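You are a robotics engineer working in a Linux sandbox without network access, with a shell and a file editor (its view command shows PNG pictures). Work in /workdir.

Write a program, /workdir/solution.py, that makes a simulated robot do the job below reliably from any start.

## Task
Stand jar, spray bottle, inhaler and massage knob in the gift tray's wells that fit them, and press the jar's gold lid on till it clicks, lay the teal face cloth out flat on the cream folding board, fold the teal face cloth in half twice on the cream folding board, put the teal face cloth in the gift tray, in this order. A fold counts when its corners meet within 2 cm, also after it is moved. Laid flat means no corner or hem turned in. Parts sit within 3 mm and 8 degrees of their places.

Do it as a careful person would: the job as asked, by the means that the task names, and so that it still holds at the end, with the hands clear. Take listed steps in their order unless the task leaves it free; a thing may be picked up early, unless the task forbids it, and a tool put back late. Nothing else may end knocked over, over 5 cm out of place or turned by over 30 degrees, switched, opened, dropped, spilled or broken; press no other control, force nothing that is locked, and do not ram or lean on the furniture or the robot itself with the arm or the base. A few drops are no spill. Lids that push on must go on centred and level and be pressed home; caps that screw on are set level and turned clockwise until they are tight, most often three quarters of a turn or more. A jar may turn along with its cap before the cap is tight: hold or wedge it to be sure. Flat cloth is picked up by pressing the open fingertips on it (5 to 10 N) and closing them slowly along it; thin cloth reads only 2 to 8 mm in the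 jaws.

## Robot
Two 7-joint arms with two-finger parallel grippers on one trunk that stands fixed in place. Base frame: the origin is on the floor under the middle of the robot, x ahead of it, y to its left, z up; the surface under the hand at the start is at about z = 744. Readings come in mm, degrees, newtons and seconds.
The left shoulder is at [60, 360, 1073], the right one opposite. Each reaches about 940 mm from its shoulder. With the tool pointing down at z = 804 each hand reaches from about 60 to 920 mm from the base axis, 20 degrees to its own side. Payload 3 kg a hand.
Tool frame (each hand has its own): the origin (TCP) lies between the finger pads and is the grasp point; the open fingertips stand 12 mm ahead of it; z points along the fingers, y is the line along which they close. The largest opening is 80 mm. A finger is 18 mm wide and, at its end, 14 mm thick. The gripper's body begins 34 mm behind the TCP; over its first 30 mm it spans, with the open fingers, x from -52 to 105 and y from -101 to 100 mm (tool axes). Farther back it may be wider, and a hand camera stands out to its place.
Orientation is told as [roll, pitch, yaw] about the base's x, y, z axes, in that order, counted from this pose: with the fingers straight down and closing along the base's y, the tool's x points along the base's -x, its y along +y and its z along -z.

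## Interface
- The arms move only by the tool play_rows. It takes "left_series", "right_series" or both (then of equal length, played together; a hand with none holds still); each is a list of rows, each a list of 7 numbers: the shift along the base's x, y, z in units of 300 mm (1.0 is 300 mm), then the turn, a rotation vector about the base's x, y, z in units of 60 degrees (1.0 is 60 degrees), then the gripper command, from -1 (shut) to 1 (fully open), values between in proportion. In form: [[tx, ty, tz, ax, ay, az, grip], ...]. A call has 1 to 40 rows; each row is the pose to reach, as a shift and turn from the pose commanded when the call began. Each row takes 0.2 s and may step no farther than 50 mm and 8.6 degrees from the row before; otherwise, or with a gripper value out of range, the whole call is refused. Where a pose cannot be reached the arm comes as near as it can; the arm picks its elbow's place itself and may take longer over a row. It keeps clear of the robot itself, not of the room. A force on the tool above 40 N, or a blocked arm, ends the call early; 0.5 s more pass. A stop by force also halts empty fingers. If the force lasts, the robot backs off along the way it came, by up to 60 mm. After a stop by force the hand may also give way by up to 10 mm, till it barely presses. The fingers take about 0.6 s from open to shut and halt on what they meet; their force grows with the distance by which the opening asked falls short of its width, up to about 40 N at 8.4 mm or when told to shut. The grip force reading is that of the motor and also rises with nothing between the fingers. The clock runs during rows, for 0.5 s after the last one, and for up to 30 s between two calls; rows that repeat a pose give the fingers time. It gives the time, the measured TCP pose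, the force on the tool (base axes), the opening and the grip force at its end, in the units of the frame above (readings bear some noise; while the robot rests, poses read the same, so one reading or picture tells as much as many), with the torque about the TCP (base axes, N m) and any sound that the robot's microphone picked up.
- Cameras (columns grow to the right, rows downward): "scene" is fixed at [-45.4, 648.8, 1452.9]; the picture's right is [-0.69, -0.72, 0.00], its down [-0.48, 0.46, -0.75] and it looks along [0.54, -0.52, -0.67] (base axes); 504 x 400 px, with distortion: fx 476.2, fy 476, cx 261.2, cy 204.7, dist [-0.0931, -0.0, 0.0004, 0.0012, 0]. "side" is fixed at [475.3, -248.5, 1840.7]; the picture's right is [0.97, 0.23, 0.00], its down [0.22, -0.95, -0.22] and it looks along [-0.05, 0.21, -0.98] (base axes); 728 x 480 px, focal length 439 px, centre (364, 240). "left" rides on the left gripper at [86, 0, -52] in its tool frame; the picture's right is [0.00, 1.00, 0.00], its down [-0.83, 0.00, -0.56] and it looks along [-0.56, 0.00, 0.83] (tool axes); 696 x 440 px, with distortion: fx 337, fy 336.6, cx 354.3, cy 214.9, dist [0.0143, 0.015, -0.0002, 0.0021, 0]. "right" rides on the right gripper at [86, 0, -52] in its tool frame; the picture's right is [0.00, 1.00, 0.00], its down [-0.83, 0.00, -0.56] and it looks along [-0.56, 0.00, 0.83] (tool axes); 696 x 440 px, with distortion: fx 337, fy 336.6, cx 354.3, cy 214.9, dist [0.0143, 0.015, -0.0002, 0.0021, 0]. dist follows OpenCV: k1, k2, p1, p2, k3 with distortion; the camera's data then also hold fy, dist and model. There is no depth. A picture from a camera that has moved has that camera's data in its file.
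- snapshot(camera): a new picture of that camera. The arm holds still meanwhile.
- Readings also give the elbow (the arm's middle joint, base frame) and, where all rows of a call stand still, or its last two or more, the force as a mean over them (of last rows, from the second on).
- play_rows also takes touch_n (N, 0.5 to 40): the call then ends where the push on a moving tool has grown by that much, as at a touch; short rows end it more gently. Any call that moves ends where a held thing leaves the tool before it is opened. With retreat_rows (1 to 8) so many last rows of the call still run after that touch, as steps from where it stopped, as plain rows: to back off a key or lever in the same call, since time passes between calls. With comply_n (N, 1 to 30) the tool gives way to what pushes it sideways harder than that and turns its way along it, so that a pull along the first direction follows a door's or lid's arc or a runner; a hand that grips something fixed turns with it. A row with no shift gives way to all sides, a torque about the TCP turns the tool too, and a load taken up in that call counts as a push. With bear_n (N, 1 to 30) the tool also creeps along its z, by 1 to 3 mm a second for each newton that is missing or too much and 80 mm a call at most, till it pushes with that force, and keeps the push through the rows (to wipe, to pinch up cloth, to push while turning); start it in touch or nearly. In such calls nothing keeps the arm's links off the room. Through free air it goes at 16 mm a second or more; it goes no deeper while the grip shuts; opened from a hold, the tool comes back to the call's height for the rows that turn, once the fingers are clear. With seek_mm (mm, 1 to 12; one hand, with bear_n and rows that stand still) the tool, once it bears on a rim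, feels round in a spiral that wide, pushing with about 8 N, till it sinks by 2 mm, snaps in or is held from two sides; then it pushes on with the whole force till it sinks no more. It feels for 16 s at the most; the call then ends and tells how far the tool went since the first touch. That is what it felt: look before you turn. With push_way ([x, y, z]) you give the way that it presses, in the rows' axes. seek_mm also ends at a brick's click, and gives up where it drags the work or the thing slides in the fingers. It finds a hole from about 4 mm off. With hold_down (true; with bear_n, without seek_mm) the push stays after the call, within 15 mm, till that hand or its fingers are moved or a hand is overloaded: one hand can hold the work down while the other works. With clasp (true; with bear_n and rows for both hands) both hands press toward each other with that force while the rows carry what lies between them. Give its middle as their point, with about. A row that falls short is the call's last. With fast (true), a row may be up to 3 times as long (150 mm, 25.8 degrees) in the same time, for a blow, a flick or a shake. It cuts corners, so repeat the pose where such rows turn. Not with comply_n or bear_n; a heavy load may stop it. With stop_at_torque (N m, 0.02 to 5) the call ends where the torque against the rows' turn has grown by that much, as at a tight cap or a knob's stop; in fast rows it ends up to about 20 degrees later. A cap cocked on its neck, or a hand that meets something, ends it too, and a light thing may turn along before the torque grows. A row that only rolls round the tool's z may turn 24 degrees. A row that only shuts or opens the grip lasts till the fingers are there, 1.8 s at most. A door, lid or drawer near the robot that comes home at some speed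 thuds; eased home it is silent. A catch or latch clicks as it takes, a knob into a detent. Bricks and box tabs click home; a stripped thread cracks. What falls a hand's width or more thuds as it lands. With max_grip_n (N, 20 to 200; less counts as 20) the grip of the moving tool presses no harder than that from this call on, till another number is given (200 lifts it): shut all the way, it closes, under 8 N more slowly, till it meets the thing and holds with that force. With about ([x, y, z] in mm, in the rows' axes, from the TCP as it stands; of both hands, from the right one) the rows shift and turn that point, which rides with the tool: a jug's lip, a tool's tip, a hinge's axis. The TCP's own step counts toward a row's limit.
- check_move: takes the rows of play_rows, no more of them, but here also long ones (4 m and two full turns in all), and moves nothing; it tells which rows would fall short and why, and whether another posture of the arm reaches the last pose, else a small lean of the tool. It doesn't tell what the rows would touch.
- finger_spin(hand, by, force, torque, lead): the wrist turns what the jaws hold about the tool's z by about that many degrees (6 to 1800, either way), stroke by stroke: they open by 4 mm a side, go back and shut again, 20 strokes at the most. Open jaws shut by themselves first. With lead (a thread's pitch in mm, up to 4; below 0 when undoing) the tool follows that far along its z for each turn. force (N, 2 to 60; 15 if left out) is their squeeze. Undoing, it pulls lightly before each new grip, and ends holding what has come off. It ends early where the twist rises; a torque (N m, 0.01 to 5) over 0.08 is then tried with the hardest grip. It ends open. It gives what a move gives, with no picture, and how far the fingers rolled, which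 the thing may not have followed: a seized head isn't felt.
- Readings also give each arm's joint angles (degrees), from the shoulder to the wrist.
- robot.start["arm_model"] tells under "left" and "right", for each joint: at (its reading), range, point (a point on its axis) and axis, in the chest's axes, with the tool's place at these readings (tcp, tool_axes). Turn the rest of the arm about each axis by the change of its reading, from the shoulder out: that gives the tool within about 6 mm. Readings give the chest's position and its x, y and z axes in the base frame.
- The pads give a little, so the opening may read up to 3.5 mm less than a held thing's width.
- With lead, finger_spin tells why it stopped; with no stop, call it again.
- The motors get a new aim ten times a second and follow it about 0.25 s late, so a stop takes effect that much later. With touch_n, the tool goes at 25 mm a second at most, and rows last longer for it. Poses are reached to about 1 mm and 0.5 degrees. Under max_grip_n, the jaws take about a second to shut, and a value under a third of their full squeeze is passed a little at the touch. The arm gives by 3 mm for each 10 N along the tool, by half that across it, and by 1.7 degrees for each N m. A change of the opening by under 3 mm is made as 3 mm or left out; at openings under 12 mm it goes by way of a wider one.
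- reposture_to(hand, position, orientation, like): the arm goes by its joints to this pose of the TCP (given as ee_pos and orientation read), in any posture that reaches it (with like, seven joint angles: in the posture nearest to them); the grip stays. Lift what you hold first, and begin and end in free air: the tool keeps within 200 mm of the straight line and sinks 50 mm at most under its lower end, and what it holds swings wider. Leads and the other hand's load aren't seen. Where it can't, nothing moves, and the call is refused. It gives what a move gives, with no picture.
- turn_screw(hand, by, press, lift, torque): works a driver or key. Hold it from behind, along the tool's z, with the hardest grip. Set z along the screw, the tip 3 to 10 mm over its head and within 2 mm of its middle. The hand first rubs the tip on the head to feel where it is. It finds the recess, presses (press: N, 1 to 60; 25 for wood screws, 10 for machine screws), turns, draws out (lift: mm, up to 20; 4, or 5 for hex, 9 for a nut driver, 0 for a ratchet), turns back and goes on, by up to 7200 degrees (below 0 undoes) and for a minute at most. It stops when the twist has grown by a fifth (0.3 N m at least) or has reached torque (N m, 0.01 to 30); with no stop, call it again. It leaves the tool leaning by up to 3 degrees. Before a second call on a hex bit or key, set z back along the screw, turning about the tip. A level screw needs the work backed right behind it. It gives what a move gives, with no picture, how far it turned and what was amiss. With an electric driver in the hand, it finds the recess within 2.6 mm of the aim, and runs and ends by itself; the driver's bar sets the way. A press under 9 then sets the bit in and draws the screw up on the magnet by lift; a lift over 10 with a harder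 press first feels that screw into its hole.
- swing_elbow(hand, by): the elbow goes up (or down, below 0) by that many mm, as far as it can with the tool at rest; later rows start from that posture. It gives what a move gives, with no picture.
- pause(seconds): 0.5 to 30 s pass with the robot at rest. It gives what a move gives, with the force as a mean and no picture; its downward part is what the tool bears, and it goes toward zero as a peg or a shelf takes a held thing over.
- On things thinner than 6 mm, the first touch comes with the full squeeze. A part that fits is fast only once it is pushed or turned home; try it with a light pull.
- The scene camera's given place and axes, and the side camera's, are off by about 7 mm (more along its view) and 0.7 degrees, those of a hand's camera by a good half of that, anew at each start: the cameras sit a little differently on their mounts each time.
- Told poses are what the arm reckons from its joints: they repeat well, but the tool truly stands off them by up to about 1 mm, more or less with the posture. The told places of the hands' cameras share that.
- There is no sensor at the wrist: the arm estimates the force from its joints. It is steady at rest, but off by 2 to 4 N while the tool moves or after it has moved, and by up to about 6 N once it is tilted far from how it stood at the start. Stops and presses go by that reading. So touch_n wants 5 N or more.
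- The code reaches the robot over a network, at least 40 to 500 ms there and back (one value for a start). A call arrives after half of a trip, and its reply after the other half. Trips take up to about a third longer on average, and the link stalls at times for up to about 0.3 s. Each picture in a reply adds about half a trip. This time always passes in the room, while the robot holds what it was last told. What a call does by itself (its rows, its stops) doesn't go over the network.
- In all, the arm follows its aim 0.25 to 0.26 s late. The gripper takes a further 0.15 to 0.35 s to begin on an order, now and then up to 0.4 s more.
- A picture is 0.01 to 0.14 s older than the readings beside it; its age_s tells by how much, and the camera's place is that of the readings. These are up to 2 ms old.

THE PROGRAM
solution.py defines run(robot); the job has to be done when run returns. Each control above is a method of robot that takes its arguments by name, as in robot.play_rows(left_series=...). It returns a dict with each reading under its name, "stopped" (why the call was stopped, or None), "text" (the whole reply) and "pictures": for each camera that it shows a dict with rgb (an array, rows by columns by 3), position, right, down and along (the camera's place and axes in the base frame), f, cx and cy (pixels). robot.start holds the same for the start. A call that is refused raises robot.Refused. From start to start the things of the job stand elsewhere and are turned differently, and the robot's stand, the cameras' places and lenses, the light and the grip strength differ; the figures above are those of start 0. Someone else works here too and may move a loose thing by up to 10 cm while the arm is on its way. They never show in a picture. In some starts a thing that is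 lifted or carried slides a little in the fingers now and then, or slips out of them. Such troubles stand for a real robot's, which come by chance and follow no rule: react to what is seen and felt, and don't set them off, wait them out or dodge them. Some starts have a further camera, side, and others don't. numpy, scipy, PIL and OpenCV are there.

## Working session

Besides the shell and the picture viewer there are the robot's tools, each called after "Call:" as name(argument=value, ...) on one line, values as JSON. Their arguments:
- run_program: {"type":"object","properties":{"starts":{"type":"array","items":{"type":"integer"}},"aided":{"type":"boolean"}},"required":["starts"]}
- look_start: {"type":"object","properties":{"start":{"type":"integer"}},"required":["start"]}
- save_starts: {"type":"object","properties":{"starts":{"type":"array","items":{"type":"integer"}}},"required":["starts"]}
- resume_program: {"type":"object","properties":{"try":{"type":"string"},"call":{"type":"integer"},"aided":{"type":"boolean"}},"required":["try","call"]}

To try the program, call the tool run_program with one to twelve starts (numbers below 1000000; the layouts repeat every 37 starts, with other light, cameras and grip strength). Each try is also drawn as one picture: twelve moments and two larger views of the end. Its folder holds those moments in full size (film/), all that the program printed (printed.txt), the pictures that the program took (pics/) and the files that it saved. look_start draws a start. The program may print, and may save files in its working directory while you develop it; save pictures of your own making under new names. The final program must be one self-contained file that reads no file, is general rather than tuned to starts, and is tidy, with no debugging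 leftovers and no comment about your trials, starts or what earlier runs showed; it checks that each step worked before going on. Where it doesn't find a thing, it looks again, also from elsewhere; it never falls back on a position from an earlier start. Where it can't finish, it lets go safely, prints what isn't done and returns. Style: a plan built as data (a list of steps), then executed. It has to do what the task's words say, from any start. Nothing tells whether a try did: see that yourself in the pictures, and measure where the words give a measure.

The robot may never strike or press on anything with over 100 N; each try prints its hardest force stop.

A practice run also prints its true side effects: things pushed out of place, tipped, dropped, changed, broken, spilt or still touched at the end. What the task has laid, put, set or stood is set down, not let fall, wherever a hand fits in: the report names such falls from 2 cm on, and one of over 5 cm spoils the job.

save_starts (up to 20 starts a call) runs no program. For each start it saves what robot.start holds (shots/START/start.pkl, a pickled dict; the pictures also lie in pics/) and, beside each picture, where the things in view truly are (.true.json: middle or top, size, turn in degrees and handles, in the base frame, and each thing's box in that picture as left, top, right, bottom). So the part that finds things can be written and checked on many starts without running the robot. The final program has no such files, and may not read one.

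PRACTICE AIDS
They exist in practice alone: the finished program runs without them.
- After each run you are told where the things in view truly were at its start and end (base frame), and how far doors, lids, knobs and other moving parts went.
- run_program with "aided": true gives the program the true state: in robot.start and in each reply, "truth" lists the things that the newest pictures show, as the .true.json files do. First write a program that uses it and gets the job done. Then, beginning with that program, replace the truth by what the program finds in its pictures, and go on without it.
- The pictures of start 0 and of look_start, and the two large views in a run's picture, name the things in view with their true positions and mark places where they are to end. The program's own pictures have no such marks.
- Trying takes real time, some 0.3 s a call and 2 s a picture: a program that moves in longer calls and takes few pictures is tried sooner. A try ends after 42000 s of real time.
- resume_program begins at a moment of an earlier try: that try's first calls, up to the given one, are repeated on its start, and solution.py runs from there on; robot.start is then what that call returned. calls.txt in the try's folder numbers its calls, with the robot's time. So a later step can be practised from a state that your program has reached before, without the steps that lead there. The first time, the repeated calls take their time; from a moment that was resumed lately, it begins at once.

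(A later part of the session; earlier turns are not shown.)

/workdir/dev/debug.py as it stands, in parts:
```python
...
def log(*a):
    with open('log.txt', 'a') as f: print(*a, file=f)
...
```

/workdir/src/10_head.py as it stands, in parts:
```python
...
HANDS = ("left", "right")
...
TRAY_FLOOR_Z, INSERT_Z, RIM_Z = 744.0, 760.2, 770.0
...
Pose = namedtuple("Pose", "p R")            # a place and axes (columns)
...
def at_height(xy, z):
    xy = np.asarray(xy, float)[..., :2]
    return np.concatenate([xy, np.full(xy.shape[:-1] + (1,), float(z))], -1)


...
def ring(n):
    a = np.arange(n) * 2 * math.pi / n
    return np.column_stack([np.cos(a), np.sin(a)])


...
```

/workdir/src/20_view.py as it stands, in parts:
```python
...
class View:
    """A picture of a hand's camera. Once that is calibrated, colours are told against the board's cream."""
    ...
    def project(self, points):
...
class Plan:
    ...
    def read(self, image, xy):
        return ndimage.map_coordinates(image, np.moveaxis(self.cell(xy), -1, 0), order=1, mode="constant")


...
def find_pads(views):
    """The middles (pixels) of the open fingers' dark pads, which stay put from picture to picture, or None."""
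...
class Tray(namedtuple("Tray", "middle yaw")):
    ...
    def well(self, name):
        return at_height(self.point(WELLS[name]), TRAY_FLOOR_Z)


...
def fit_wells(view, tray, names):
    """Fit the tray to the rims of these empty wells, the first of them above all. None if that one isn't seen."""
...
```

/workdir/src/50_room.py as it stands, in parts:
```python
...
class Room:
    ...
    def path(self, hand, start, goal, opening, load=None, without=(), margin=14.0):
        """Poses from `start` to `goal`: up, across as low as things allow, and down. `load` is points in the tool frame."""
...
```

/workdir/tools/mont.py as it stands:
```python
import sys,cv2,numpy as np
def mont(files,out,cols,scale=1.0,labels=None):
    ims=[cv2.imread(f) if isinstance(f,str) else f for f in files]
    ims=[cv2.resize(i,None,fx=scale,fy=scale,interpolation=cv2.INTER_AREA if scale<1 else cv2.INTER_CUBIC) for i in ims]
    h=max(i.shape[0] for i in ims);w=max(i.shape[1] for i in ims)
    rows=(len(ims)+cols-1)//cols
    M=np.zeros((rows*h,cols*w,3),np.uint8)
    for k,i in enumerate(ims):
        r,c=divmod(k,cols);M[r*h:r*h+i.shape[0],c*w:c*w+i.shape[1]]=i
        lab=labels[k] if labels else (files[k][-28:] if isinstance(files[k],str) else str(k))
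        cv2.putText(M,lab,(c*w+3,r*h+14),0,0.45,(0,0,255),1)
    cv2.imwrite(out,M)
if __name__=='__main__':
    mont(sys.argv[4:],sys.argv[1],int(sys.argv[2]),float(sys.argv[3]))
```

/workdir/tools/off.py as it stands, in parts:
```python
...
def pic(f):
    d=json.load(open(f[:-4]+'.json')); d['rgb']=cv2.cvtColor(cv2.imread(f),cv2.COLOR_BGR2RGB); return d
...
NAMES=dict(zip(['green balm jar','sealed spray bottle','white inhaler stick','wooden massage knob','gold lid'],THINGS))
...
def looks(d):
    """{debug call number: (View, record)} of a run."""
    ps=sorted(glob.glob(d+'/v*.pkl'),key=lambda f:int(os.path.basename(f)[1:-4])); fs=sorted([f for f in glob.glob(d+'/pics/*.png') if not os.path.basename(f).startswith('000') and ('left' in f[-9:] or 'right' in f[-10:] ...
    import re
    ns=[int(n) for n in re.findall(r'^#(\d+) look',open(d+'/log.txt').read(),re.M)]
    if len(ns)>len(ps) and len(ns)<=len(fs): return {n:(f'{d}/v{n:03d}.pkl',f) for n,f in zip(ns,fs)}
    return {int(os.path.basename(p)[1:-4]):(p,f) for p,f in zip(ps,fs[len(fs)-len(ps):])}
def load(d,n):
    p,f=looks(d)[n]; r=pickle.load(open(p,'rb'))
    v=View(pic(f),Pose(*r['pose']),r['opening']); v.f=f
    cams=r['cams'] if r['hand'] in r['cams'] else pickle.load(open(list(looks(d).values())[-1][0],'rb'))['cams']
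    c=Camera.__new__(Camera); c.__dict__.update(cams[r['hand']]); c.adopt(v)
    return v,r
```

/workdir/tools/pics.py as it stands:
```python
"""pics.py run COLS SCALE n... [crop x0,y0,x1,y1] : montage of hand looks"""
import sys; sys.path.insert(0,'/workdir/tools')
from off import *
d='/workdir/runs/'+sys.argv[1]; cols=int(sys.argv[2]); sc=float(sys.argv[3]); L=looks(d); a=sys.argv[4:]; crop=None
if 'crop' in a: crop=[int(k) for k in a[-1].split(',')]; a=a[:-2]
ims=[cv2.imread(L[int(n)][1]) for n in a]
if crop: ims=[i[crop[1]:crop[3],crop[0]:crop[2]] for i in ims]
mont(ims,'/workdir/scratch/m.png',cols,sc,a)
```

```bash
cd /workdir; cat src/50_room.py | sed -n 1,256p
```

```text
# ---------------------------------------------------------------- what is where, and how to keep clear of it

Block = namedtuple("Block", "x y half_x half_y yaw rounding top soft", defaults=(False,))
Grasp = namedtuple("Grasp", "cost hand pose width opening")
Putting = namedtuple("Putting", "cost yaw")

LEANS = (0, 10, 18, 25, 32, 40, 46)
FALLEN_LEANS = (-58, -50, -35, -18, 0, 12, 22, 30, 38)
MOST_YAW = 172
YAWS = range(-170, 171, 10)
GRIP_SLACK = 16.0       # the jaws open this much wider than what they are to take
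CLOTH_BITE = 40.0       # their usual opening for a pinch of cloth


def gaps(points, blocks):
    """For each point and block: the distance beside it, and the height above it."""
    x, y, half_x, half_y, yaw, rounding, top, _ = np.array(blocks, np.float32).T
    points = points.astype(np.float32)
    dx, dy = points[:, :1] - x, points[:, 1:2] - y
    c, s = np.cos(np.radians(yaw)), np.sin(np.radians(yaw))
    u, v = np.abs(dx * c + dy * s) - half_x, np.abs(dy * c - dx * s) - half_y
    return np.hypot(np.maximum(u, 0), np.maximum(v, 0)) + np.minimum(np.maximum(u, v), 0) - rounding, points[:, 2:] - top


def tip_depth(lean):
    """How far the fingertips of a leaning hand reach below its TCP."""
    return FINGERTIP * math.cos(math.radians(lean)) + 9 * abs(math.sin(math.radians(lean)))


def yaws_along(angle):
    return [np.clip(wrap(angle + side), -MOST_YAW, MOST_YAW) for side in (0, 180)]


def lean_for(held):
    """The lean of the hand at which a held thing is upright."""
    return math.degrees(math.atan2(-held.R[0, 2], -held.R[2, 2]))


def by_its_ends(held):
    return abs(held.R[1, 2]) > 0.7


def holding_pose(held, yaw, base):
    """The hand that holds a thing upright with its foot at `base`."""
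    R = tool(yaw, -lean_for(held))
    return Pose(base - R @ held.p, R)


def on_its_side(thing, held):
    """What counts as a held thing's foot and upright axes when it is to be laid down."""
    R = tool() if by_its_ends(held) else tool(0, -wrap(lean_for(held) - 90, 180))
    stance = absolute(Pose(np.zeros(3), R), held)
    return relative(Pose(np.zeros(3), R), upright(at_height(thing.middle(stance), thing.bottom(stance))))


class Room:
    """The places of the board, the tray, the things and the cloth, as last seen."""

    def __init__(self, board):
        self.board = board
        self.low, self.high = board + TABLE_LOW, board + TABLE_HIGH
        self.wall = board[0] + WALL_X
        self.tray = None
        self.stances = {}
        self.cloth = []
        self.failures = []

    def floor_at(self, xy):
        """The height of the surface there, or None off the table."""
        xy = np.asarray(xy)[:2]
        if (xy < self.low - 12).any() or (xy > self.high + 12).any():
            return None
        if self.tray and self.tray.covers(xy):
            return INSERT_Z if self.tray.local(xy)[1] > INSERT_FROM else TRAY_FLOOR_Z
        return BOARD_Z if (np.abs(xy - self.board) < BOARD_HALF).all() else TABLE_Z

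    def stands_level(self, thing, stance):
        return stands(stance) and len({self.floor_at(stance.p[:2] + offset) for offset in thing.profile[1, 0] * ring(8)}) == 1

    def blocks(self, without=()):
        found = [Block(*(self.low + self.high) / 2, *(self.high - self.low) / 2, 0, 0, TABLE_Z),
                 Block(*self.board, BOARD_HALF, BOARD_HALF, 0, 0, BOARD_Z)]
        for low, high, top in KEEP_OUT:
            found.append(Block(*(self.board + np.add(low, high) / 2), *np.subtract(high, low) / 2, 0, 0, top))
        if self.tray:
            (x, y), wall = TRAY_HALF, TRAY_WALL / 2
            parts = [((0, 0), (x, y), TRAY_FLOOR_Z), ((0, (y + INSERT_FROM) / 2), (x, (y - INSERT_FROM) / 2), INSERT_Z)]
            for side in (-1, 1):
                parts += [((side * (x - wall), 0), (wall, y), RIM_Z), ((0, side * (y - wall)), (x, wall), RIM_Z)]
            found += [Block(*self.tray.point(middle), *half, self.tray.yaw, 0, top) for middle, half, top in parts]
        for thing, stance in self.stances.items():
            if thing not in without:
                found += thing.blocks(stance)
        return found + self.cloth

    def hard_blocks(self):
        return [block for block in self.blocks() if not block.soft]

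    def crowding(self, hand, pose, opening, blocks):
        """What speaks against this pose of the hand; infinite where it is out of reach or touches something."""
        reach = reach_left(hand, pose)
        if reach < 0:
            return math.inf
        points = pose.p + hand_points(opening) @ pose.R.T
        wall = self.wall - points[:, 0].max()
        beside, above = gaps(points[points[:, 2] < pose.p[2] + 130], blocks)
        clear = np.maximum(beside, above).min(0)
        soft = np.array([block.soft for block in blocks])
        if wall < 4 or (clear[~soft] < 2.5).any():
            return math.inf
        return float((np.maximum(12 - clear[~soft], 0) ** 2).sum() + 4 * max(5 - clear[soft].min(initial=5), 0)
                     + max(15 - wall, 0) ** 2 + 0.2 * max(20 - reach, 0) ** 2)

    def near(self, point, without=()):
        return [block for block in self.blocks(without) if gaps(point[None], [block])[0] < 220]

    def usual_holds(self, thing, stance):
        """Poses of the hand round a thing's upper end: (cost, pose, width, opening)."""
        axis, widths = stance.R[:, 2], (thing.grip_width, thing.grip_width + GRIP_SLACK)
        if tilt(stance) < 20:
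            foot = stance.p - (np.clip(stance.p[0] + 27 - self.wall, 0, 6), 0, 0)
            for lean, yaw in itertools.product(LEANS, YAWS):
                yield 0.5 * lean, Pose(foot + (thing.grip_height - FINGERTIP + tip_depth(lean)) * axis, tool(yaw, -lean)), *widths
            return
        height = min(thing.grip_height, thing.height + 2)
        point = stance.p + (height if tilt(stance) < 120 else thing.height - height) * axis
        for lean, yaw in itertools.product(FALLEN_LEANS, yaws_along(heading(axis)) if tilt(stance) < 160 else YAWS):
            lowest = max(self.floor_at(point[:2] + 22 * direction(yaw + side)) or TABLE_Z for side in (-90, 90))
            yield 0.5 * abs(lean), Pose(at_height(point, max(point[2], lowest + 3 + tip_depth(lean))), tool(yaw, -lean)), *widths

    def awkward_holds(self, thing, stance):
        """Other poses of the hand, for a thing in a tight place: anywhere along it, askew, or by its ends."""
        axis = stance.R[:, 2]
        if not 20 < tilt(stance) < 160:
            ways = [(0, thing.height - 4 if axis[2] > 0 else 4, yaw, 0) for yaw in YAWS]
        else:
            ways = [(abs(skew) + 40 * abs(share - 0.5), share * thing.height, yaw, skew) for share in (0.15, 0.33, 0.5, 0.67, 0.85)
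                    for skew in (0, -22, 22) for yaw in yaws_along(heading(axis) + skew)]
        holds = [(cost, stance.p + height * axis, yaw, thing.width_at(height), abs(skew) / 2) for cost, height, yaw, skew in ways]
        if abs(axis[2]) < 0.25:
            holds += [(25, thing.middle(stance), yaw, thing.height, 0) for yaw in yaws_along(heading(axis) + 90)]
        for (cost, point, yaw, width, extra), lean, high, slack in itertools.product(holds, FALLEN_LEANS, (0, 1), (GRIP_SLACK, 7)):
            if width + extra + 6 < 80:
                pose = Pose(point + high * (tip_depth(lean) - 4) * UP, tool(yaw, -lean))
                yield 30 + cost + 0.5 * abs(lean) + 10 * high - 2 * (slack - GRIP_SLACK), pose, width, min(width + extra + slack, 80)

    def misgiving(self, hand, pose):
        """What speaks against a pose like those that have failed."""
        return sum(80 for other in self.failures if other.hand == hand and dist(other.pose.p, pose.p) < 10 and turn_between(other.pose, pose) < 22)

    def pushing(self, thing):
        """The best way to shove a thing by one of its ends: (cost, hand, pose behind it, last pose), or None."""
        stance, found = self.stances[thing], []
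        middle, hull = thing.middle(stance), thing.hull(stance)
        blocks, others = self.near(middle), self.near(middle, (thing,))
        goal = self.tray.point(COMPARTMENT) if self.tray.covers(middle) else self.board
        for way, share in itertools.product(ring(12), (-0.3, 0.3)):
            point = (middle + share * thing.height * stance.R[:, 2])[:2]
            behind = ((point - hull[:, :2]) @ way)[np.abs((point - hull[:, :2]) @ across(way)) < 20].max(initial=0) + 22
            floors = [self.floor_at(point + along * way) for along in (-behind, 0, 35, 130)]
            if None in floors:
                continue
            for hand, lean, yaw in itertools.product(HANDS, (0, 22, 42), range(-90, 91, 30)):
                start = Pose(at_height(point - behind * way, max(floors[:3]) + tip_depth(lean) + 5), tool(yaw, -lean))
                end = shifted(start, at_height((behind + 35) * way, 0))
                cost = 150 * (1 - way @ unit(goal - point)) + 0.5 * lean + self.misgiving(hand, start) + self.crowding(hand, start, 0, blocks)
                if cost < math.inf:
                    cost += max(self.crowding(hand, between(start, end, part), 0, others) for part in (0.5, 1))
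                    found.append((cost, hand, start, end))
        return min((push for push in found if push[0] < math.inf), key=first, default=None)

    def grasps(self, hand, thing, stance, without=(), awkward=False):
        """The best way to hold the thing for each slant that it may have between the fingers."""
        blocks, best = self.near(stance.p, (thing, *without)), {}
        for cost, pose, width, opening in (self.awkward_holds if awkward else self.usual_holds)(thing, stance):
            slant = round(lean_for(relative(pose, stance)) / 3)
            cost += 0.05 * abs(angles_of(pose.R)[0] - bearing(hand, stance.p))
            cost += self.misgiving(hand, pose)
            least = best[slant].cost if slant in best else math.inf
            if cost < least and (cost := cost + self.crowding(hand, pose, round(opening), blocks)) < least:
                best[slant] = Grasp(cost, hand, pose, width, opening)
        return list(best.values())

    def putting(self, hand, held, base, opening, without=()):
        """The best way to stand a held thing at `base`; its cost is infinite if there is none."""
        blocks = self.near(base, without)
        if by_its_ends(held) or not -80 < lean_for(held) < 50:
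            return Putting(math.inf, 0)
        return min(Putting(self.crowding(hand, holding_pose(held, yaw, base), round(opening), blocks)
                           + 0.05 * abs(yaw - bearing(hand, base)), yaw) for yaw in YAWS)

    def transfers(self, thing, stance, goal, without=(), laying=False, awkward=False):
        """The ways for one hand to stand, or lay, the thing at `goal`: (cost, taking, putting), the best first."""
        found = []
        for hand in HANDS:
            for take in self.grasps(hand, thing, stance, awkward=awkward):
                held = relative(take.pose, stance)
                rest = on_its_side(thing, held) if laying else held
                put = self.putting(hand, rest, goal, take.opening, (thing, *without))
                if put.cost < math.inf:
                    found.append((take.cost + put.cost + 0.5 * abs(lean_for(rest)), take, put))
        return sorted(found, key=first)

    def reaching(self, hand, point, yaw):
        """The hand at this point, leaning, swung round and raised no more than it has to be: (cost, pose)."""
        axis = at_height(across(direction(bearing(hand, point))), 0)
        blocks = self.hard_blocks()
        for rise, swing in itertools.product((0, 14), (0, 20, -20)):
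            poses = [(lean, Pose(point + rise * UP, turn(axis, -lean) @ tool(yaw + swing))) for lean in (0, 8, 16, 22, 27, 35, -12, -25)]
            cost, pose = min(((self.crowding(hand, pose, CLOTH_BITE, blocks) + abs(lean), pose) for lean, pose in poses), key=first)
            if cost < math.inf:
                break
        return cost + abs(swing) + 2 * rise, pose

    def pinching(self, hand, pinch, bite):
        """The ways to set the open fingertips on the cloth, one on each side of its edge: (cost, yaw, pose)."""
        middle = pinch.edge + bite.depth * pinch.inward
        floor = self.floor_at(middle) or TABLE_Z
        blocks, found = self.near(at_height(middle, floor)), []
        for side, lean in itertools.product((90, -90), (0, 12, -12, 22, -22, 32, -32)):
            yaw = wrap(heading(pinch.inward) + side)
            R = turn(at_height(across(pinch.inward), 0), -bite.roll) @ tool(yaw, -lean)
            pose = Pose(at_height(middle, floor + tip_depth(lean) + 2 + (bite.opening / 2 + 7) * math.sin(math.radians(bite.roll))), R)
            found.append((self.crowding(hand, shifted(pose, 10 * UP), bite.opening, blocks) + 2 * abs(lean), yaw, pose))
        return sorted((option for option in found if option[0] < math.inf), key=first)

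    def free_spots(self, thing):
        """Places on the board with room for a hand, those that both hands reach best first."""
        spots = [at_height(self.board + offset, BOARD_Z) for offset in itertools.product((-130, -40, 50), (-120, 0, 120))]
        spots = [s for s in spots if all(dist(s[:2], stance.p[:2]) > 80 for t, stance in self.stances.items() if t is not thing)]
        return sorted(spots, key=lambda s: max(dist(s, SHOULDER[hand]) for hand in HANDS))

    def path(self, hand, start, goal, opening, load=None, without=(), margin=14.0):
        """Poses from `start` to `goal`: up, across as low as things allow, and down. `load` is points in the tool frame."""
        count = max(math.ceil(dist(start.p[:2], goal.p[:2]) / 15), math.ceil(turn_between(start, goal) / 5), 1)
        shape = hand_points(opening) if load is None else np.vstack([hand_points(opening), load])
        blocks, poses = self.blocks(without), []
        for k in range(count + 1):
            pose = between(start, goal, k / count)
            if 0 < k < count:
                pose = shifted(pose, -max(stretch(hand, pose) - 703, 0) * at_height(direction(bearing(hand, pose.p)), 0))
                pose = shifted(pose, (-max((pose.p + shape @ pose.R.T)[:, 0].max() - self.wall + 10, 0), 0, 0))
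            beside, above = gaps(pose.p + shape @ pose.R.T, blocks)
            poses.append(shifted(pose, max(margin - above[beside < margin + 4].min(initial=margin), 0) * UP))
        heights = ndimage.maximum_filter1d([pose.p[2] for pose in poses], 5)
        steps = np.arange(count + 1)
        heights = (heights - 12.0 * np.abs(steps[:, None] - steps)).max(1)
        poses = [Pose(at_height(pose.p, z), pose.R) for pose, z in zip(poses, heights)]
        path = [start]
        for pose in poses + [goal]:
            if dist(pose.p, path[-1].p) > 0.5 or turn_between(pose, path[-1]) > 0.2:
                path.append(pose)
        return path[1:] or [goal]
```

```bash
cd /workdir; grep -v '^#[0-9]* look\|^box\|^tray by' runs/044_start131/log.txt | sed -n '/pack massage/,$p' | grep '^> take\|^< take\|^examine\|stopped\|^> nudge\|^< next\|^depth\|^< feel\|^> carry\|^< accept\|^home\|^inhand' | sed 's/ J\[.*\]//' | cut -c1-170 | uniq | head -70; sed -n 1,22p src/40_arms.py
```

```text
< next_transfer (massage knob, [494.2  25.2 744. ], G(0,left,[0. 0.],w37/53))
> take massage knob G(0,left,[0. 0.],w37/53)
< take True
> carry [494.2  25.2 744. ] 25
inhand massage knob [-0.  0.  0.] 0.0
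#103 [161.2 +3s] 1 {'touch_n': 6} L [494.1, 25.6, 792.8] [0.1, 0.1, -39.9] w35.0 g37.9 F[0.4, -0.4, 2.1] stopped in row 1 (left hand): the force on the tool changed by as
< next_transfer (massage knob, None, G(0,right,[40.  0.],w37/53))
> take massage knob G(0,right,[40.  0.],w37/53)
< take True
> carry [ 661.7 -385.9  744. ] 70 ()
inhand massage knob [ 0. -0.  0.] -0.0
#117 [184.6 +4s] 2 {'touch_n': 6} R [663.0, -385.2, 808.6] [0.0, -0.2, -49.8] w35.0 g38.7 F[1.0, 0.7, 0.5] stopped in row 1 (right hand): the force on the tool changed by
depth [ 0.6 -0.2 15.8]
inhand massage knob [-0.  0.  2.] -0.0
#121 [188.0 +5s] 2 {'touch_n': 6} R [664.6, -387.1, 808.5] [0.0, 0.1, -50.1] w35.0 g39.2 F[-0.4, -0.5, -0.5] stopped in row 2 (right hand): the force on the tool changed 
depth [ 2.  -1.9 13.7]
inhand massage knob [ 3.5  0.  -0.1] 4.0
#125 [191.6 +6s] 2 {'touch_n': 6} R [662.2, -387.5, 808.4] [0.1, -4.3, -49.8] w35.0 g38.8 F[0.1, -0.2, 0.5] stopped in row 2 (right hand): the force on the tool changed b
depth [-0.1 -2.5 13.6]
inhand massage knob [0.1 0.  2. ] -0.0
< feel_in True
home massage knob [-0.2 -0.2  0. ] 0.44 0.41 False
home massage knob [ 6.5 -2.3  0. ] 0.54 0.31 False
home massage knob [ 6.3 -5.2  0. ] 0.62 0.27 False
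home massage knob [3.9 1.4 0. ] 0.42 0.2 False
home massage knob [4.  1.1 0. ] 0.42 0.2 False
home massage knob [ 2.5 -2.5  0. ] 0.48 0.32 False
home massage knob [ 0.6 -4.3  0. ] 0.48 0.28 False
examine 2.916123295791346 [ 569.5 -335.4  761.2] 81.20233035878023 -44.44940188541748
< accept False
< next_transfer (massage knob, [494.2 -94.8 744. ], G(94,right,[-44. -22.],w37/53))
> take massage knob G(94,right,[-44. -22.],w37/53)
< take True
> carry [494.2 -94.8 744. ] 25
> carry [494.2  25.2 744. ] 25
> carry [494.2 -94.8 744. ] 25
> carry [584.2  25.2 744. ] 25
> carry [494.2 145.2 744. ] 25
> carry [584.2 -94.8 744. ] 25
> carry [674.2  25.2 744. ] 25
> carry [584.2 145.2 744. ] 25
> carry [674.2 -94.8 744. ] 25
> carry [674.2 145.2 744. ] 25
> carry [494.2 -94.8 744. ] 25
inhand massage knob [ 0. -0.  0.] 0.0
#150 [248.4 +4s] 1 {'touch_n': 6} R [513.1, -86.2, 763.6] [0.1, -12.8, 29.5] w35.7 g38.4 F[-0.1, 1.3, -1.7] stopped in row 1 (right hand): the force on the tool changed b
examine 3.0 [495.2 -99.3 759.5] 79.60710913160118 31.271719824890177
< next_transfer (massage knob, [494.2  25.2 744. ], G(62,left,[-149.  -12.],w37/53))
> take massage knob G(62,left,[-149.  -12.],w37/53)
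< take True
> carry [494.2  25.2 744. ] 25
inhand massage knob [ 0. -0. -0.] 0.0
#168 [293.1 +5s] 1 {'touch_n': 6} L [493.3, 25.2, 793.8] [0.0, 68.1, -69.8] w35.3 g38.8 F[2.1, -0.9, 4.9] stopped in row 1 (left hand): the force on the tool changed by a
< next_transfer (massage knob, None, G(0,right,[40.  0.],w37/53))
> take massage knob G(0,right,[40.  0.],w37/53)
< take True
> carry [ 664.  -388.1  744. ] 70 ()
inhand massage knob [-0.  0.  2.] 0.0
#182 [316.5 +5s] 2 {'touch_n': 6} R [663.7, -386.2, 808.5] [0.1, -0.2, -50.0] w35.0 g39.5 F[-1.3, 1.7, 0.2] stopped in row 2 (right hand): the force on the tool changed b
depth [ 0.5 -0.4 13.9]
inhand massage knob [ 0. -0. -0.] -0.0
#186 [319.9 +5s] 2 {'touch_n': 6} R [664.5, -387.7, 808.6] [0.1, -0.3, -49.9] w35.0 g38.5 F[0.9, 0.5, -0.3] stopped in row 2 (right hand): the force on the tool changed b
depth [ 1.4 -2.  14. ]
inhand massage knob [ 0. -0.  4.] 0.0
< feel_in True
home massage knob [ 2.  -2.8  0. ] 0.5 0.37 False
home massage knob [ 1.2 -0.2  0. ] 0.27 0.38 False
home massage knob [ 4.2 -4.6  0. ] 0.72 0.31 False
home massage knob [3.  0.6 0. ] 0.37 0.21 False
home massage knob [3.9 0.2 0. ] 0.4 0.21 False


# ---------------------------------------------------------------- the arms

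FELL_SHORT = "the arm fell short"


def box_points(x, y, z, step=12.0):
    """Points on the surface of a box."""
    grid = np.stack(np.meshgrid(*[np.linspace(a, b, math.ceil((b - a) / step) + 1) for a, b in (x, y, z)], indexing="ij"), -1)
    inner = np.zeros(grid.shape[:3], bool)
    inner[1:-1, 1:-1, 1:-1] = True
    return grid[~inner]


HAND_BODY = np.vstack([box_points((-20, 20), (-101, 101), (-74, -34), 14), box_points((-52, -28), (-16, 16), (-90, -43)),
                       box_points((68, 108), (-16, 16), (-76, -36), 14), box_points((20, 68), (-6, 6), (-80, -62)),
                       box_points((-22, 22), (-101, 101), (-100, -99), 25),
                       *(at_height(52 * ring(12), z) for z in (-110, -150, -200))])


@functools.lru_cache(maxsize=32)
```

```bash
cd /workdir; cat > scratch/t94.py <<'EOF'
import sys; sys.path.insert(0,'/workdir/tools')
from off import *
d='/workdir/runs/044_start131'; L=looks(d)
for n in [n for n in L if 108<=n<=128 or 176<=n<=190]:
    r=pickle.load(open(L[n][0],'rb')); T={t['name']:t for t in r['truth']}; k=T.get('wooden massage knob'); t=T.get('brown gift tray'); P=Pose(*r['pose'])
    tr=t and Tray(np.array(t['centre'][:2]),t['yaw'])
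    print(n,'tcp',P.p.round(1),'knob',k and (k['centre'],((np.array(k['centre'])-P.p)@P.R).round(1)),'true well',tr and tr.well('massage knob')[:2].round(1),'est well',Tray(*r['tray']).well('massage knob')[:2].round(1))
print(k)
EOF
python3 scratch/t94.py; python3 tools/pics.py 044_start131 3 0.6 115 118 122 126 183 187; grep -n "class Pattern" -A42 src/30_things.py | cut -d- -f2-; grep -n "KNOB = " -A3 src/30_things.py
```

```text
109 tcp [494.   25.6 846.7] knob ([494.0, 27.0, 773.0], array([-0.8,  1.2, 73.7])) true well [ 658.3 -387.1] est well [ 661.7 -385.9]
113 tcp [496.6  27.4 792.8] knob ([495.0, 26.0, 773.0], array([ 2.1, -0. , 19.8])) true well [ 658.3 -387.1] est well [ 661.7 -385.9]
115 tcp [ 661.7 -385.1  863.2] knob ([661.0, -383.0, 844.0], array([ 2. ,  0.8, 19.2])) true well [ 658.3 -387.1] est well [ 661.7 -385.9]
118 tcp [ 663.  -385.2  808.6] knob ([662.0, -383.0, 789.0], array([ 2.4,  0.7, 19.6])) true well [ 658.3 -387.1] est well [ 661.8 -385.9]
122 tcp [ 664.6 -387.1  808.5] knob ([663.0, -385.0, 789.0], array([ 2.6,  0.1, 19.5])) true well [ 658.3 -387.1] est well [ 661.8 -385.9]
126 tcp [ 662.2 -387.5  808.4] knob ([662.0, -387.0, 789.0], array([ 2. ,  0.1, 19.3])) true well [ 659.3 -387.1] est well [ 661.8 -385.9]
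178 tcp [497.6  24.9 792.6] knob ([496.0, 23.0, 773.0], array([ 2.4, -0.4, 19.6])) true well [ 659.3 -387.1] est well [ 664.  -388.1]
180 tcp [ 665.5 -388.1  863.1] knob ([664.0, -386.0, 844.0], array([ 2.5,  0.1, 19.1])) true well [ 659.3 -387.1] est well [ 664.  -388.1]
183 tcp [ 663.7 -386.2  808.5] knob ([662.0, -384.0, 789.0], array([ 2.8,  0.1, 19.5])) true well [ 659.3 -387.1] est well [ 661.7 -386.1]
187 tcp [ 664.5 -387.7  808.6] knob ([663.0, -386.0, 789.0], array([ 2.4, -0.1, 19.6])) true well [ 659.3 -387.1] est well [ 661.7 -386.1]
190 tcp [ 664.1 -388.2  843.9] knob ([622.0, -394.0, 769.0], array([ 23.1, -36.1,  74.7])) true well [ 659.3 -387.1] est well [ 661.7 -386.1]
{'name': 'wooden massage knob', 'centre': [622.0, -394.0, 769.0], 'size': [37.0, 37.0, 58.0], 'yaw': 31.0, 'tilt': 120, 'foot_top_z': [732.0, 806.0]}
166:class Pattern:
    """The edges that a picture shows on and round a thing, kept in the thing's own frame."""

    def __init__(self, view, thing, stance):
        slopes = view.slopes
        own = cv2.dilate(thing.shadow(view, stance, np.zeros_like(view.hidden)), disc(3))
        cells = np.argwhere((own > 0) & (view.hidden == 0) & (np.linalg.norm(slopes, axis=-1) > 0.5))
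        cells = cells[::max(len(cells) // 1500, 1)]
        surface, normals = thing.surface @ stance.R.T + stance.p, thing.normals @ stance.R.T
        surface = surface[((view.place - surface) * normals).sum(-1) > 0]
        nearest = surface[cKDTree(view.project(surface)).query(cells[:, ::-1], k=4)[1]]
        depths = ((nearest - view.place) @ view.axes[:, 2]).min(1)
        self.points = (view.place + view.rays(cells[:, ::-1]) * depths[:, None] - stance.p) @ stance.R
        self.slopes = slopes[tuple(cells.T)]

    def follow(self, view, stance, swings):
        """Where a held thing has got to from this stance, by a slide along its axis and one of these turns between the jaws."""
        drops, found = np.arange(-4, 22, 0.5), []
        for swing in swings:
            R = turn(view.hand.R[:, 1], swing)
            swung = Pose(view.hand.p + R @ (stance.p - view.hand.p), R @ stance.R)
            slopes, seen = view.sample(self.points @ swung.R.T + swung.p - drops[:, None, None] * swung.R[:, 2], view.slopes)
            scores = ((slopes * self.slopes).sum(-1) ** 2 * seen).sum(1)
            drop = drops[scores.argmax()]
            found.append((scores.max() * (0.96 if swing else 1), shifted(swung, -drop * (abs(drop) > 1.5) * swung.R[:, 2])))
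        return max(found, key=first)[1]


def tint_match(view, thing, stance):
    """How much of the thing's tinted part shows its tint."""
    points = thing.marks(view, stance)
    if not len(points):
        return 0.0
    values, seen = view.sample(points[None])
    return float((likeness(values, thing.tint, thing.spread)[seen] > 0.3).sum() / max(seen.sum(), 0.4 * len(points)))


def tinted_pixels(view, thing):
    mask = (likeness(view.colour, thing.tint, thing.spread) > 0.3) & (view.hidden == 0)
    return cv2.morphologyEx(mask.astype(np.uint8), cv2.MORPH_OPEN, np.ones((2, 2), np.uint8))


def confirm(view, thing, stance, ways=SLIDING):
100:KNOB = Thing("massage knob", [(11.3, 0), (12, 1.5), (12, 19), (9.9, 25), (9.4, 33.5), (15.3, 39.3), (18.3, 42.3),
101-                              (18.6, 46), (17.2, 50), (14.4, 54), (8.8, 57), (3, 58)],
102-             (0.18, -0.24), (0.06, 0.07), (2, 58), 49.0, 37.0)
103-LID = Thing("gold lid", [(21.7, 0), (22, 0.5), (22, 14), (20, 16)], (0.16, -0.76), (0.1, 0.16), (6, 16), 19.0, 44.0)
```

View /workdir/scratch/m.png

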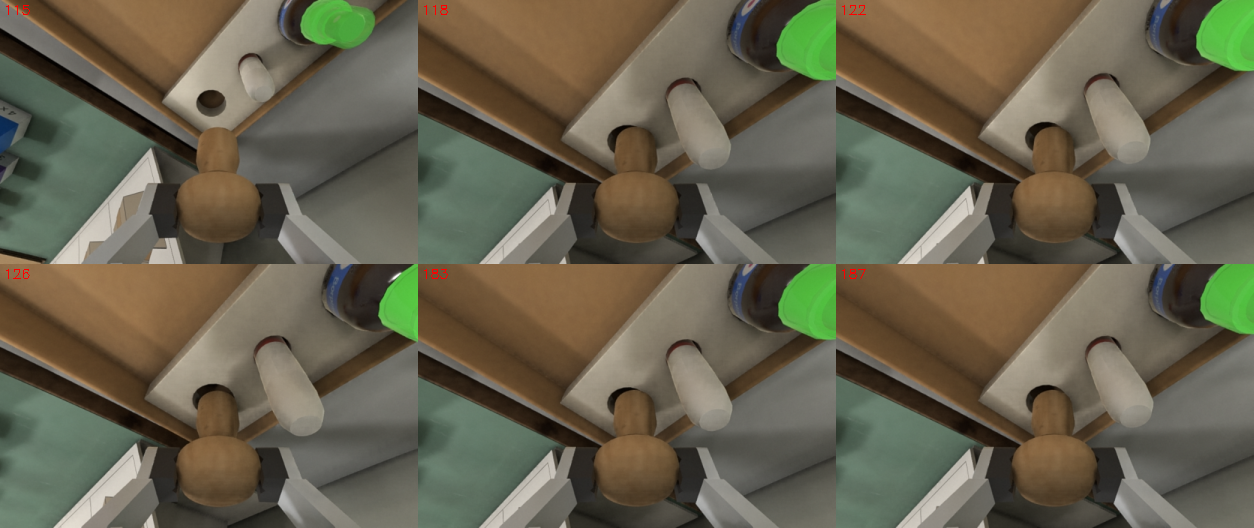

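```bash
cd /workdir; grep -n "^class Camera" -A62 src/20_view.py | cut -d- -f2-; grep -n "^def fit_wells" -A36 src/20_view.py | cut -d- -f2-; cat > scratch/t95.py <<'EOF'
import sys; sys.path.insert(0,'/workdir/tools')
from off import *
for d in sorted(glob.glob('/workdir/runs/04[34]_*')):
    L=open(d+'/log.txt').read(); LK=looks(d); out=[]
    last=pickle.load(open(list(LK.values())[-1][0],'rb'))
    for m in re.finditer(r'> feel_in (.*?)< feel_in (\w+)',L,re.S):
        dep=re.findall(r'depth \[(.*?)\]',m[1]); out.append('/'.join(f'{float(x.split()[2]):.0f}' for x in dep)+('' if m[2]=='True' else '✗'))
    print(d[14:17],d.split('start')[1],*out)
EOF
python3 scratch/t95.py
```

```text
193:class Camera:
    """A hand camera's mount and colour cast, fitted to its pictures of the board and of its own fingers."""

    def __init__(self, views, middle):
        self.offset = np.median([view.told.p - view.tool_point(CAMERA_SPOT) for view in views], 0)
        pads = find_pads(views)
        expected = np.array([0, 0, 0, 0, 0, 0, *middle, 0, EDGE_BLOOM])
        doubt = np.array([3, 3, 6, 0.35, 0.35, 0.35, 20, 20, 0.5, 0.4])

        def misfit(values, edges):
            parts = [(values - expected) / doubt]
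            for view, (pixels, angles) in zip(views, edges):
                view.correct(self.offset, values[:6])
                if len(pixels):
                    a = np.radians(values[8] + angles)
                    x, y = (view.on_plane(pixels, BOARD_Z) - values[6:8]).T
                    parts.append(x * np.cos(a) + y * np.sin(a) - BOARD_HALF - values[9])
                if pads is not None:
                    parts.append((view.project(view.tool_point(PAD_SPOT * [[1, -1, 1], [1, 1, 1]])) - pads).ravel() / 1.5)
            return np.concatenate(parts)

        values = expected
        for reach in (20.0, 8.0):
            edges = [board_edges(view, values[6:9], reach) for view in views]
            values = least_squares(misfit, values, args=(edges,), loss="soft_l1", f_scale=reach / 8, max_nfev=20).x
            left_over = np.abs(misfit(values, edges))
        self.mount, self.board = values[:6], values[6:8]
        self.fits = pads is not None and len(left_over) > 100 and np.median(left_over) < 0.8
        samples = [view.sample(at_height(self.board + 110 * ring(24), BOARD_Z)[None]) for view in views]
        self.cream = np.median(np.vstack([values[seen] for values, seen in samples]), 0)

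    def adopt(self, view):
        view.correct(self.offset, self.mount)
        view.colour -= self.cream
        view.hide_fingers(2.5)
        return view


# ---------------------------------------------------------------- the tray

WOOD = (0.19, -0.26), (0.07, 0.09)      # a tint and its spread
TEAL = (-0.96, 0.08), (0.36, 0.22)


class Tray(namedtuple("Tray", "middle yaw")):
    def point(self, xy):
        return self.middle + np.asarray(xy, float)[..., :2] @ spin(self.yaw).T

    def local(self, xy):
        return (np.asarray(xy, float)[..., :2] - self.middle) @ spin(self.yaw)

    def covers(self, xy, margin=0.0):
        return bool((np.abs(self.local(xy)) < TRAY_HALF + margin).all())

    def well(self, name):
        return at_height(self.point(WELLS[name]), TRAY_FLOOR_Z)


def sight_tray(view, low, high):
    """The tray, roughly, by its brown compartment and rim around the pale insert, or None."""
    step = 4.0
    plan = Plan(view, low - 60, high + 60, INSERT_Z, step)
    on_table = ((plan.grid > low - 10) & (plan.grid < high + 10)).all(-1)
281:def fit_wells(view, tray, names):
    """Fit the tray to the rims of these empty wells, the first of them above all. None if that one isn't seen."""
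    wells = np.repeat([WELLS[name] for name in names], 36, 0)
    outward = np.tile(ring(36), (len(names), 1))
    weight = np.where(np.arange(len(wells)) < 36, 1.0, 0.5)
    for reach in (9.0, 5.0, 3.0):
        rims = at_height(tray.point(wells) + outward * wells[:, 2:], INSERT_Z)
        pixels, clear = find_edges(view, rims, at_height(-outward, 0), reach, 0.1)
        if clear.sum() < 12:
            return None
        rims, start = view.on_plane(pixels, INSERT_Z), tray

        def moved(change):
            turned = Tray(start.middle, start.yaw + change[2])
            return Tray(start.middle + change[:2] + start.point(wells[0]) - turned.point(wells[0]), turned.yaw)

        def gaps(change):
            return np.linalg.norm(rims - moved(change).point(wells), axis=1) - wells[:, 2]

        change = least_squares(lambda c: np.append((gaps(c) * weight)[clear], c[2] * 0.3), np.zeros(3),
                               loss="cauchy", f_scale=reach / 6, max_nfev=15).x
        tray, hits = moved(change), clear & (np.abs(gaps(change)) < 0.4 + view.pixel_size(tray.well(names[0])))
    return tray if hits[:36].sum() >= 18 else None
043 74 -0 0 -0 -1 3
043 76 -0 0 -0 -0 3
043 78 0 0 -0 -0 3
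043 79 3 -0 -0 -0 4
043 80 -0 -0 0 0 3
043 83 -0 -1 -0 -0 3
043 87 -0 0 -0 0 3
043 88 -0 1 0 0 4
043 91 0 1 -0 0 10/4
043 92 0 -0 -0 0 3
043 93 -0 -0 15/15/15/15/15/15/15✗ -1 16✗ -0 10/10/8/8✗ 3
043 98 -0 -0 -0 0 3
044 112 -0 -0 0 1 3
044 114 15/13/18/1 -0 -0 1 3
044 118 -0 -0 0 -0 4
044 119 0 -0 0 0 3
044 121 0 0 -0 0 3
044 122 -0 0 0 0 10
044 123 0 0 -0 0 3
044 126 0 -0 -0 -0 3
044 127 1
044 131 -0 0 -0 16/14/14 14/14 14/14/14/18 14/14/14/18
044 132 -0 0 0 0 3
044 133 -0 -0 -0 0 4
```

```bash
cd /workdir; cat > scratch/t96.py <<'EOF'
import sys; sys.path.insert(0,'/workdir/tools')
from off import *
ims=[]
def crop(v,pts,curves,tag,H=60,S=3.4):
    im=cv2.copyMakeBorder(cv2.imread(v.f),100,100,100,100,0); m=v.project(np.array([pts]))[0].astype(int)
    im=cv2.resize(im[100+m[1]-H:100+m[1]+H,100+m[0]-H:100+m[0]+H],None,fx=S,fy=S,interpolation=cv2.INTER_CUBIC)
    for c,col in curves:
        for p in v.project(c): cv2.circle(im,tuple(((p-m+H+0.5)*S).astype(int).tolist()),1,col,-1)
    cv2.putText(im,tag,(5,20),0,0.6,(0,0,255),2); ims.append(im)
d='/workdir/runs/044_start131'
for n in (115,118,180):
    v,r=load(d,n); tray=Tray(*r['tray']); T={t['name']:t for t in r['truth']}; t=T['brown gift tray']; tt=Tray(np.array(t['centre'][:2]),t['yaw'])
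    f=fit_wells(v,tray,['massage knob']); w=lambda tr:at_height(tr.well('massage knob')[:2]+12.7*ring(24),INSERT_Z)
    k=np.array(T['wooden massage knob']['centre']); foot=at_height(k[:2]+12*ring(24),k[2]-27.5); head=at_height(k[:2]+18.6*ring(24),k[2]+17)
    crop(v,at_height(tray.well('massage knob'),INSERT_Z)*0.7+0.3*foot.mean(0),[(w(f or tray),(0,0,255)),(w(tt),(0,255,0)),(foot,(255,255,0)),(head,(255,255,0))],str(n))
    print(n,f and f.well('massage knob'),tt.well('massage knob'),[(nm[:6],(tray.well(th.name)[:2]-T[nm]['centre'][:2]).round(1)) for nm,th in list(NAMES.items())[:3] if nm in T],r['cams']['right']['mount'].round(2),r['cams']['right']['offset'])
cv2.imwrite('/workdir/scratch/m.png',np.hstack(ims))
EOF
python3 scratch/t96.py
```

```text
115 [ 661.79 -385.88  744.  ] [ 658.29 -387.14  744.  ] [('green ', array([ 1.5, -0.1])), ('sealed', array([2.3, 1.1])), ('white ', array([1.5, 2.1]))] [-1.98  6.21  5.   -0.31 -0.03 -0.35] [-3.55  0.31 -0.45]
118 None [ 658.29 -387.14  744.  ] [('green ', array([ 1.5, -0.1])), ('sealed', array([2.4, 1.1])), ('white ', array([1.6, 2.1]))] [-1.98  6.21  5.   -0.31 -0.03 -0.35] [-3.55  0.31 -0.45]
180 [ 661.7  -386.09  744.  ] [ 659.29 -387.14  744.  ] [('green ', array([ 0.3, -2.2])), ('sealed', array([ 2.4, -1.1])), ('white ', array([ 2.7, -0.1]))] [-1.98  6.21  5.   -0.31 -0.03 -0.35] [-3.55  0.31 -0.45]
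```

View /workdir/scratch/m.png

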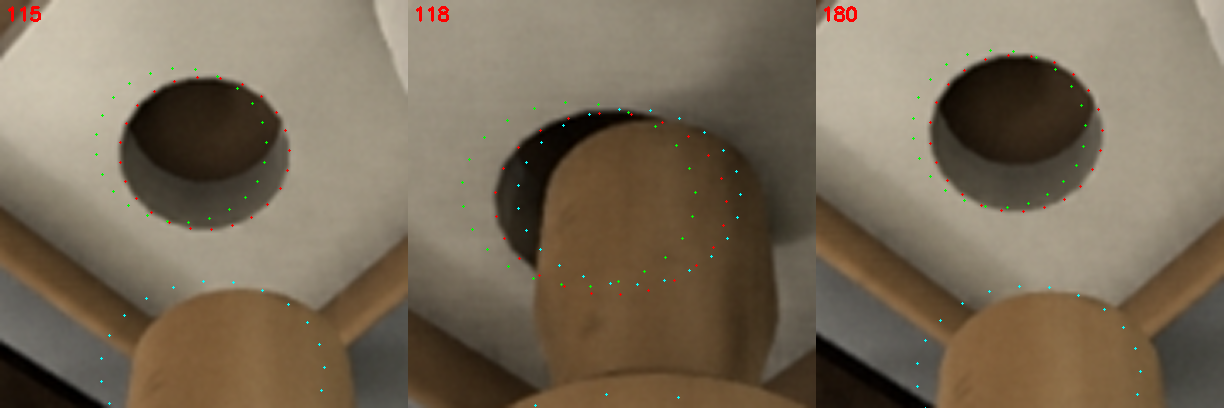

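```bash
cd /workdir; grep -n "^def find_pads" -A22 src/20_view.py | cut -d- -f2-; cat > scratch/t97.py <<'EOF'
import sys; sys.path.insert(0,'/workdir/tools')
from off import *
ims=[]
for d in sorted(glob.glob('/workdir/runs/04[1-4]_*')):
    if not os.path.exists(d+'/log.txt'): continue
    LK=looks(d); out=[]; ns=sorted(LK)[:8]
    for h in HANDS:
        vs=[load(d,n)[0] for n in ns if pickle.load(open(LK[n][0],'rb'))['hand']==h and h not in pickle.load(open(LK[n][0],'rb'))['cams']]
        raw=[View(pic(v.f),v.hand,v.opening) for v in vs]
        p=find_pads(raw); cam=pickle.load(open(list(LK.values())[-1][0],'rb'))['cams'][h]
        out.append(f"{h[0]} n{len(vs)} dx{p[1,0]-p[0,0]:.1f} dy{p[1,1]-p[0,1]:.1f} m{cam['mount'][:3].round(1)}" if p is not None else 'none')
        if d.endswith('131') or d.endswith('112'):
            im=np.median([cv2.imread(v.f) for v in vs],0).astype(np.uint8)
            for q in p: cv2.circle(im,tuple(q.astype(int).tolist()),2,(0,0,255),-1)
            ims.append(im[270:])
    print(d[14:17],d.split('start')[1],*out)
cv2.imwrite('/workdir/scratch/m.png',np.vstack(ims))
EOF
python3 scratch/t97.py | awk '{printf "%s | ", $0; if (NR%2==0) print ""}' | sed 's/  */ /g' | tail -20
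```

```text
174:def find_pads(views):
    """The middles (pixels) of the open fingers' dark pads, which stay put from picture to picture, or None."""
    level = np.median([view.colour[..., 2] for view in views], 0).astype(np.float32)
    found = []
    for side in (-1, 1):
        u, v = np.round(views[0].project(views[0].tool_point(PAD_SPOT * (1, side, 1)))).astype(int)
        left, top = max(u - 90, 0), v - 100
        window = level[top:v + 100, left:u + 90]
        smooth = cv2.blur(window, (25, 25))
        seed = np.unravel_index(smooth.argmin(), smooth.shape)
        dark = window < (smooth[seed] + np.percentile(window, 60)) / 2
        labels = ndimage.label(cv2.morphologyEx(dark.astype(np.uint8), cv2.MORPH_OPEN, disc(4)))[0]
        rows, columns = np.nonzero((labels == labels[seed]) & (labels > 0))
        if not 2500 < len(rows) < 9000:
            return None
        found.append([left + columns.mean(), top + rows.mean()])
    return np.array(found)


class Camera:
    """A hand camera's mount and colour cast, fitted to its pictures of the board and of its own fingers."""

    def __init__(self, views, middle):
041 21 l n3 dx368.2 dy3.6 m[-2.5 -0.1 9.1] r n3 dx392.6 dy0.7 m[-0.1 1.1 14.4] | 041 28 l n3 dx324.4 dy1.7 m[-1.8 -1.3 -1.2] r n3 dx317.5 dy0.9 m[-6.6 1.9 -3.1] | 
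041 38 l n3 dx370.7 dy1.0 m[ 0.5 -3. 9.6] r n3 dx323.0 dy-0.3 m[ 3.7 1. -1.7] | 041 40 l n3 dx317.4 dy-0.1 m[-0.4 -1. -3.3] r n3 dx336.1 dy-0.3 m[-1.5 -1.4 1.7] | 
041 44 l n3 dx319.7 dy2.6 m[ 1.3 3.4 -2.6] r n3 dx326.8 dy3.3 m[ 0.2 -1.5 -1. ] | 041 48 l n3 dx338.6 dy0.5 m[0.7 3.9 2.5] r n3 dx309.2 dy2.0 m[-1.1 -0.1 -5.5] | 
041 49 l n3 dx315.2 dy-1.9 m[ 1.3 0.3 -4. ] r n3 dx355.9 dy-0.5 m[ 1.4 -3.5 6.1] | 041 52 l n3 dx303.0 dy1.6 m[ 3.3 -4.2 -8. ] r n3 dx294.6 dy-0.5 m[-0.4 1.5 -9.8] | 
041 53 l n3 dx334.6 dy2.2 m[-1.2 -0.1 1.6] r n3 dx315.1 dy1.6 m[ 3.5 -0.9 -4.1] | 041 59 l n3 dx347.0 dy2.2 m[5.1 2.3 4.5] r n3 dx313.9 dy0.6 m[-2.9 5.3 -4.4] | 
041 63 l n3 dx313.0 dy0.6 m[ 0.5 -4. -4.7] r n3 dx361.4 dy0.4 m[1.9 2.9 8.1] | 041 64 l n3 dx320.5 dy-0.8 m[ 0.6 -4.6 -2.3] r n3 dx321.6 dy-0.8 m[ 1.4 -1.7 -2.4] | 
042 21 l n3 dx368.3 dy3.5 m[-2. -0. 9.1] r n3 dx392.6 dy0.7 m[-0.3 1.1 14.5] | 042 28 l n3 dx324.4 dy1.7 m[-1.7 -1.3 -1.1] r n3 dx317.8 dy0.7 m[-6.4 2. -3. ] | 
042 38 l n3 dx370.6 dy1.1 m[ 0.6 -3.3 9.7] r n3 dx323.0 dy-0.3 m[ 3.6 1. -1.6] | 042 40 l n3 dx317.3 dy-0.0 m[-0.3 -1. -3.2] r n3 dx336.1 dy-0.3 m[-1.4 -1.8 1.7] | 
042 44 l n3 dx319.8 dy2.6 m[ 1.5 3.5 -2.6] r n3 dx326.8 dy3.4 m[ 0.3 -1.4 -1.1] | Traceback (most recent call last):
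  File "/workdir/scratch/t97.py", line 8, in <module>
    vs=[load(d,n)[0] for n in ns if pickle.load(open(LK[n][0],'rb'))['hand']==h and h not in pickle.load(open(LK[n][0],'rb'))['cams']]
        ~~~~^^^^^
  File "/workdir/tools/off.py", line 53, in load
    cams=r['cams'] if r['hand'] in r['cams'] else pickle.load(open(list(looks(d).values())[-1][0],'rb'))['cams']
                                                              ~~~~^^^^^^^^^^^^^^^^^^^^^^^^^^^^^^^^^^^^^
FileNotFoundError: [Errno 2] No such file or directory: '/workdir/runs/042_start48/v283.pkl'
```

View /workdir/scratch/m.png

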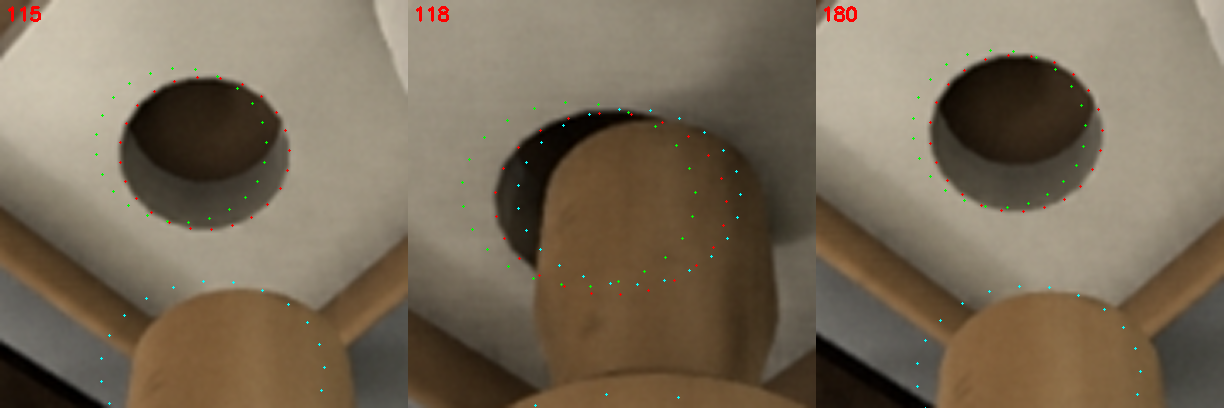

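```bash
cd /workdir; sed -i "s/04\[1-4\]_\*/04[34]_*/" scratch/t97.py; python3 scratch/t97.py | grep ' 131 \| 93 \| 114 \| 112 \| 122 '
```

```text
043 93 l n3 dx331.4 dy3.2 m[2.4 5.7 1.3] r n3 dx343.0 dy2.0 m[ 0.  -1.   3.6]
044 112 l n3 dx344.9 dy1.3 m[1.2 1.2 4. ] r n3 dx354.6 dy-2.9 m[1.3 0.1 6.3]
044 114 l n3 dx326.3 dy-0.1 m[-3.4  1.3 -0.8] r n3 dx306.2 dy1.4 m[-0.5 -0.  -6.7]
044 122 l n3 dx331.8 dy0.8 m[0.7 1.  0.6] r n3 dx333.9 dy0.4 m[ 1.5 -2.4  0.7]
044 131 l n3 dx318.9 dy0.7 m[-3.8  2.9 -3.1] r n3 dx342.3 dy0.5 m[-2.   6.2  5. ]
```

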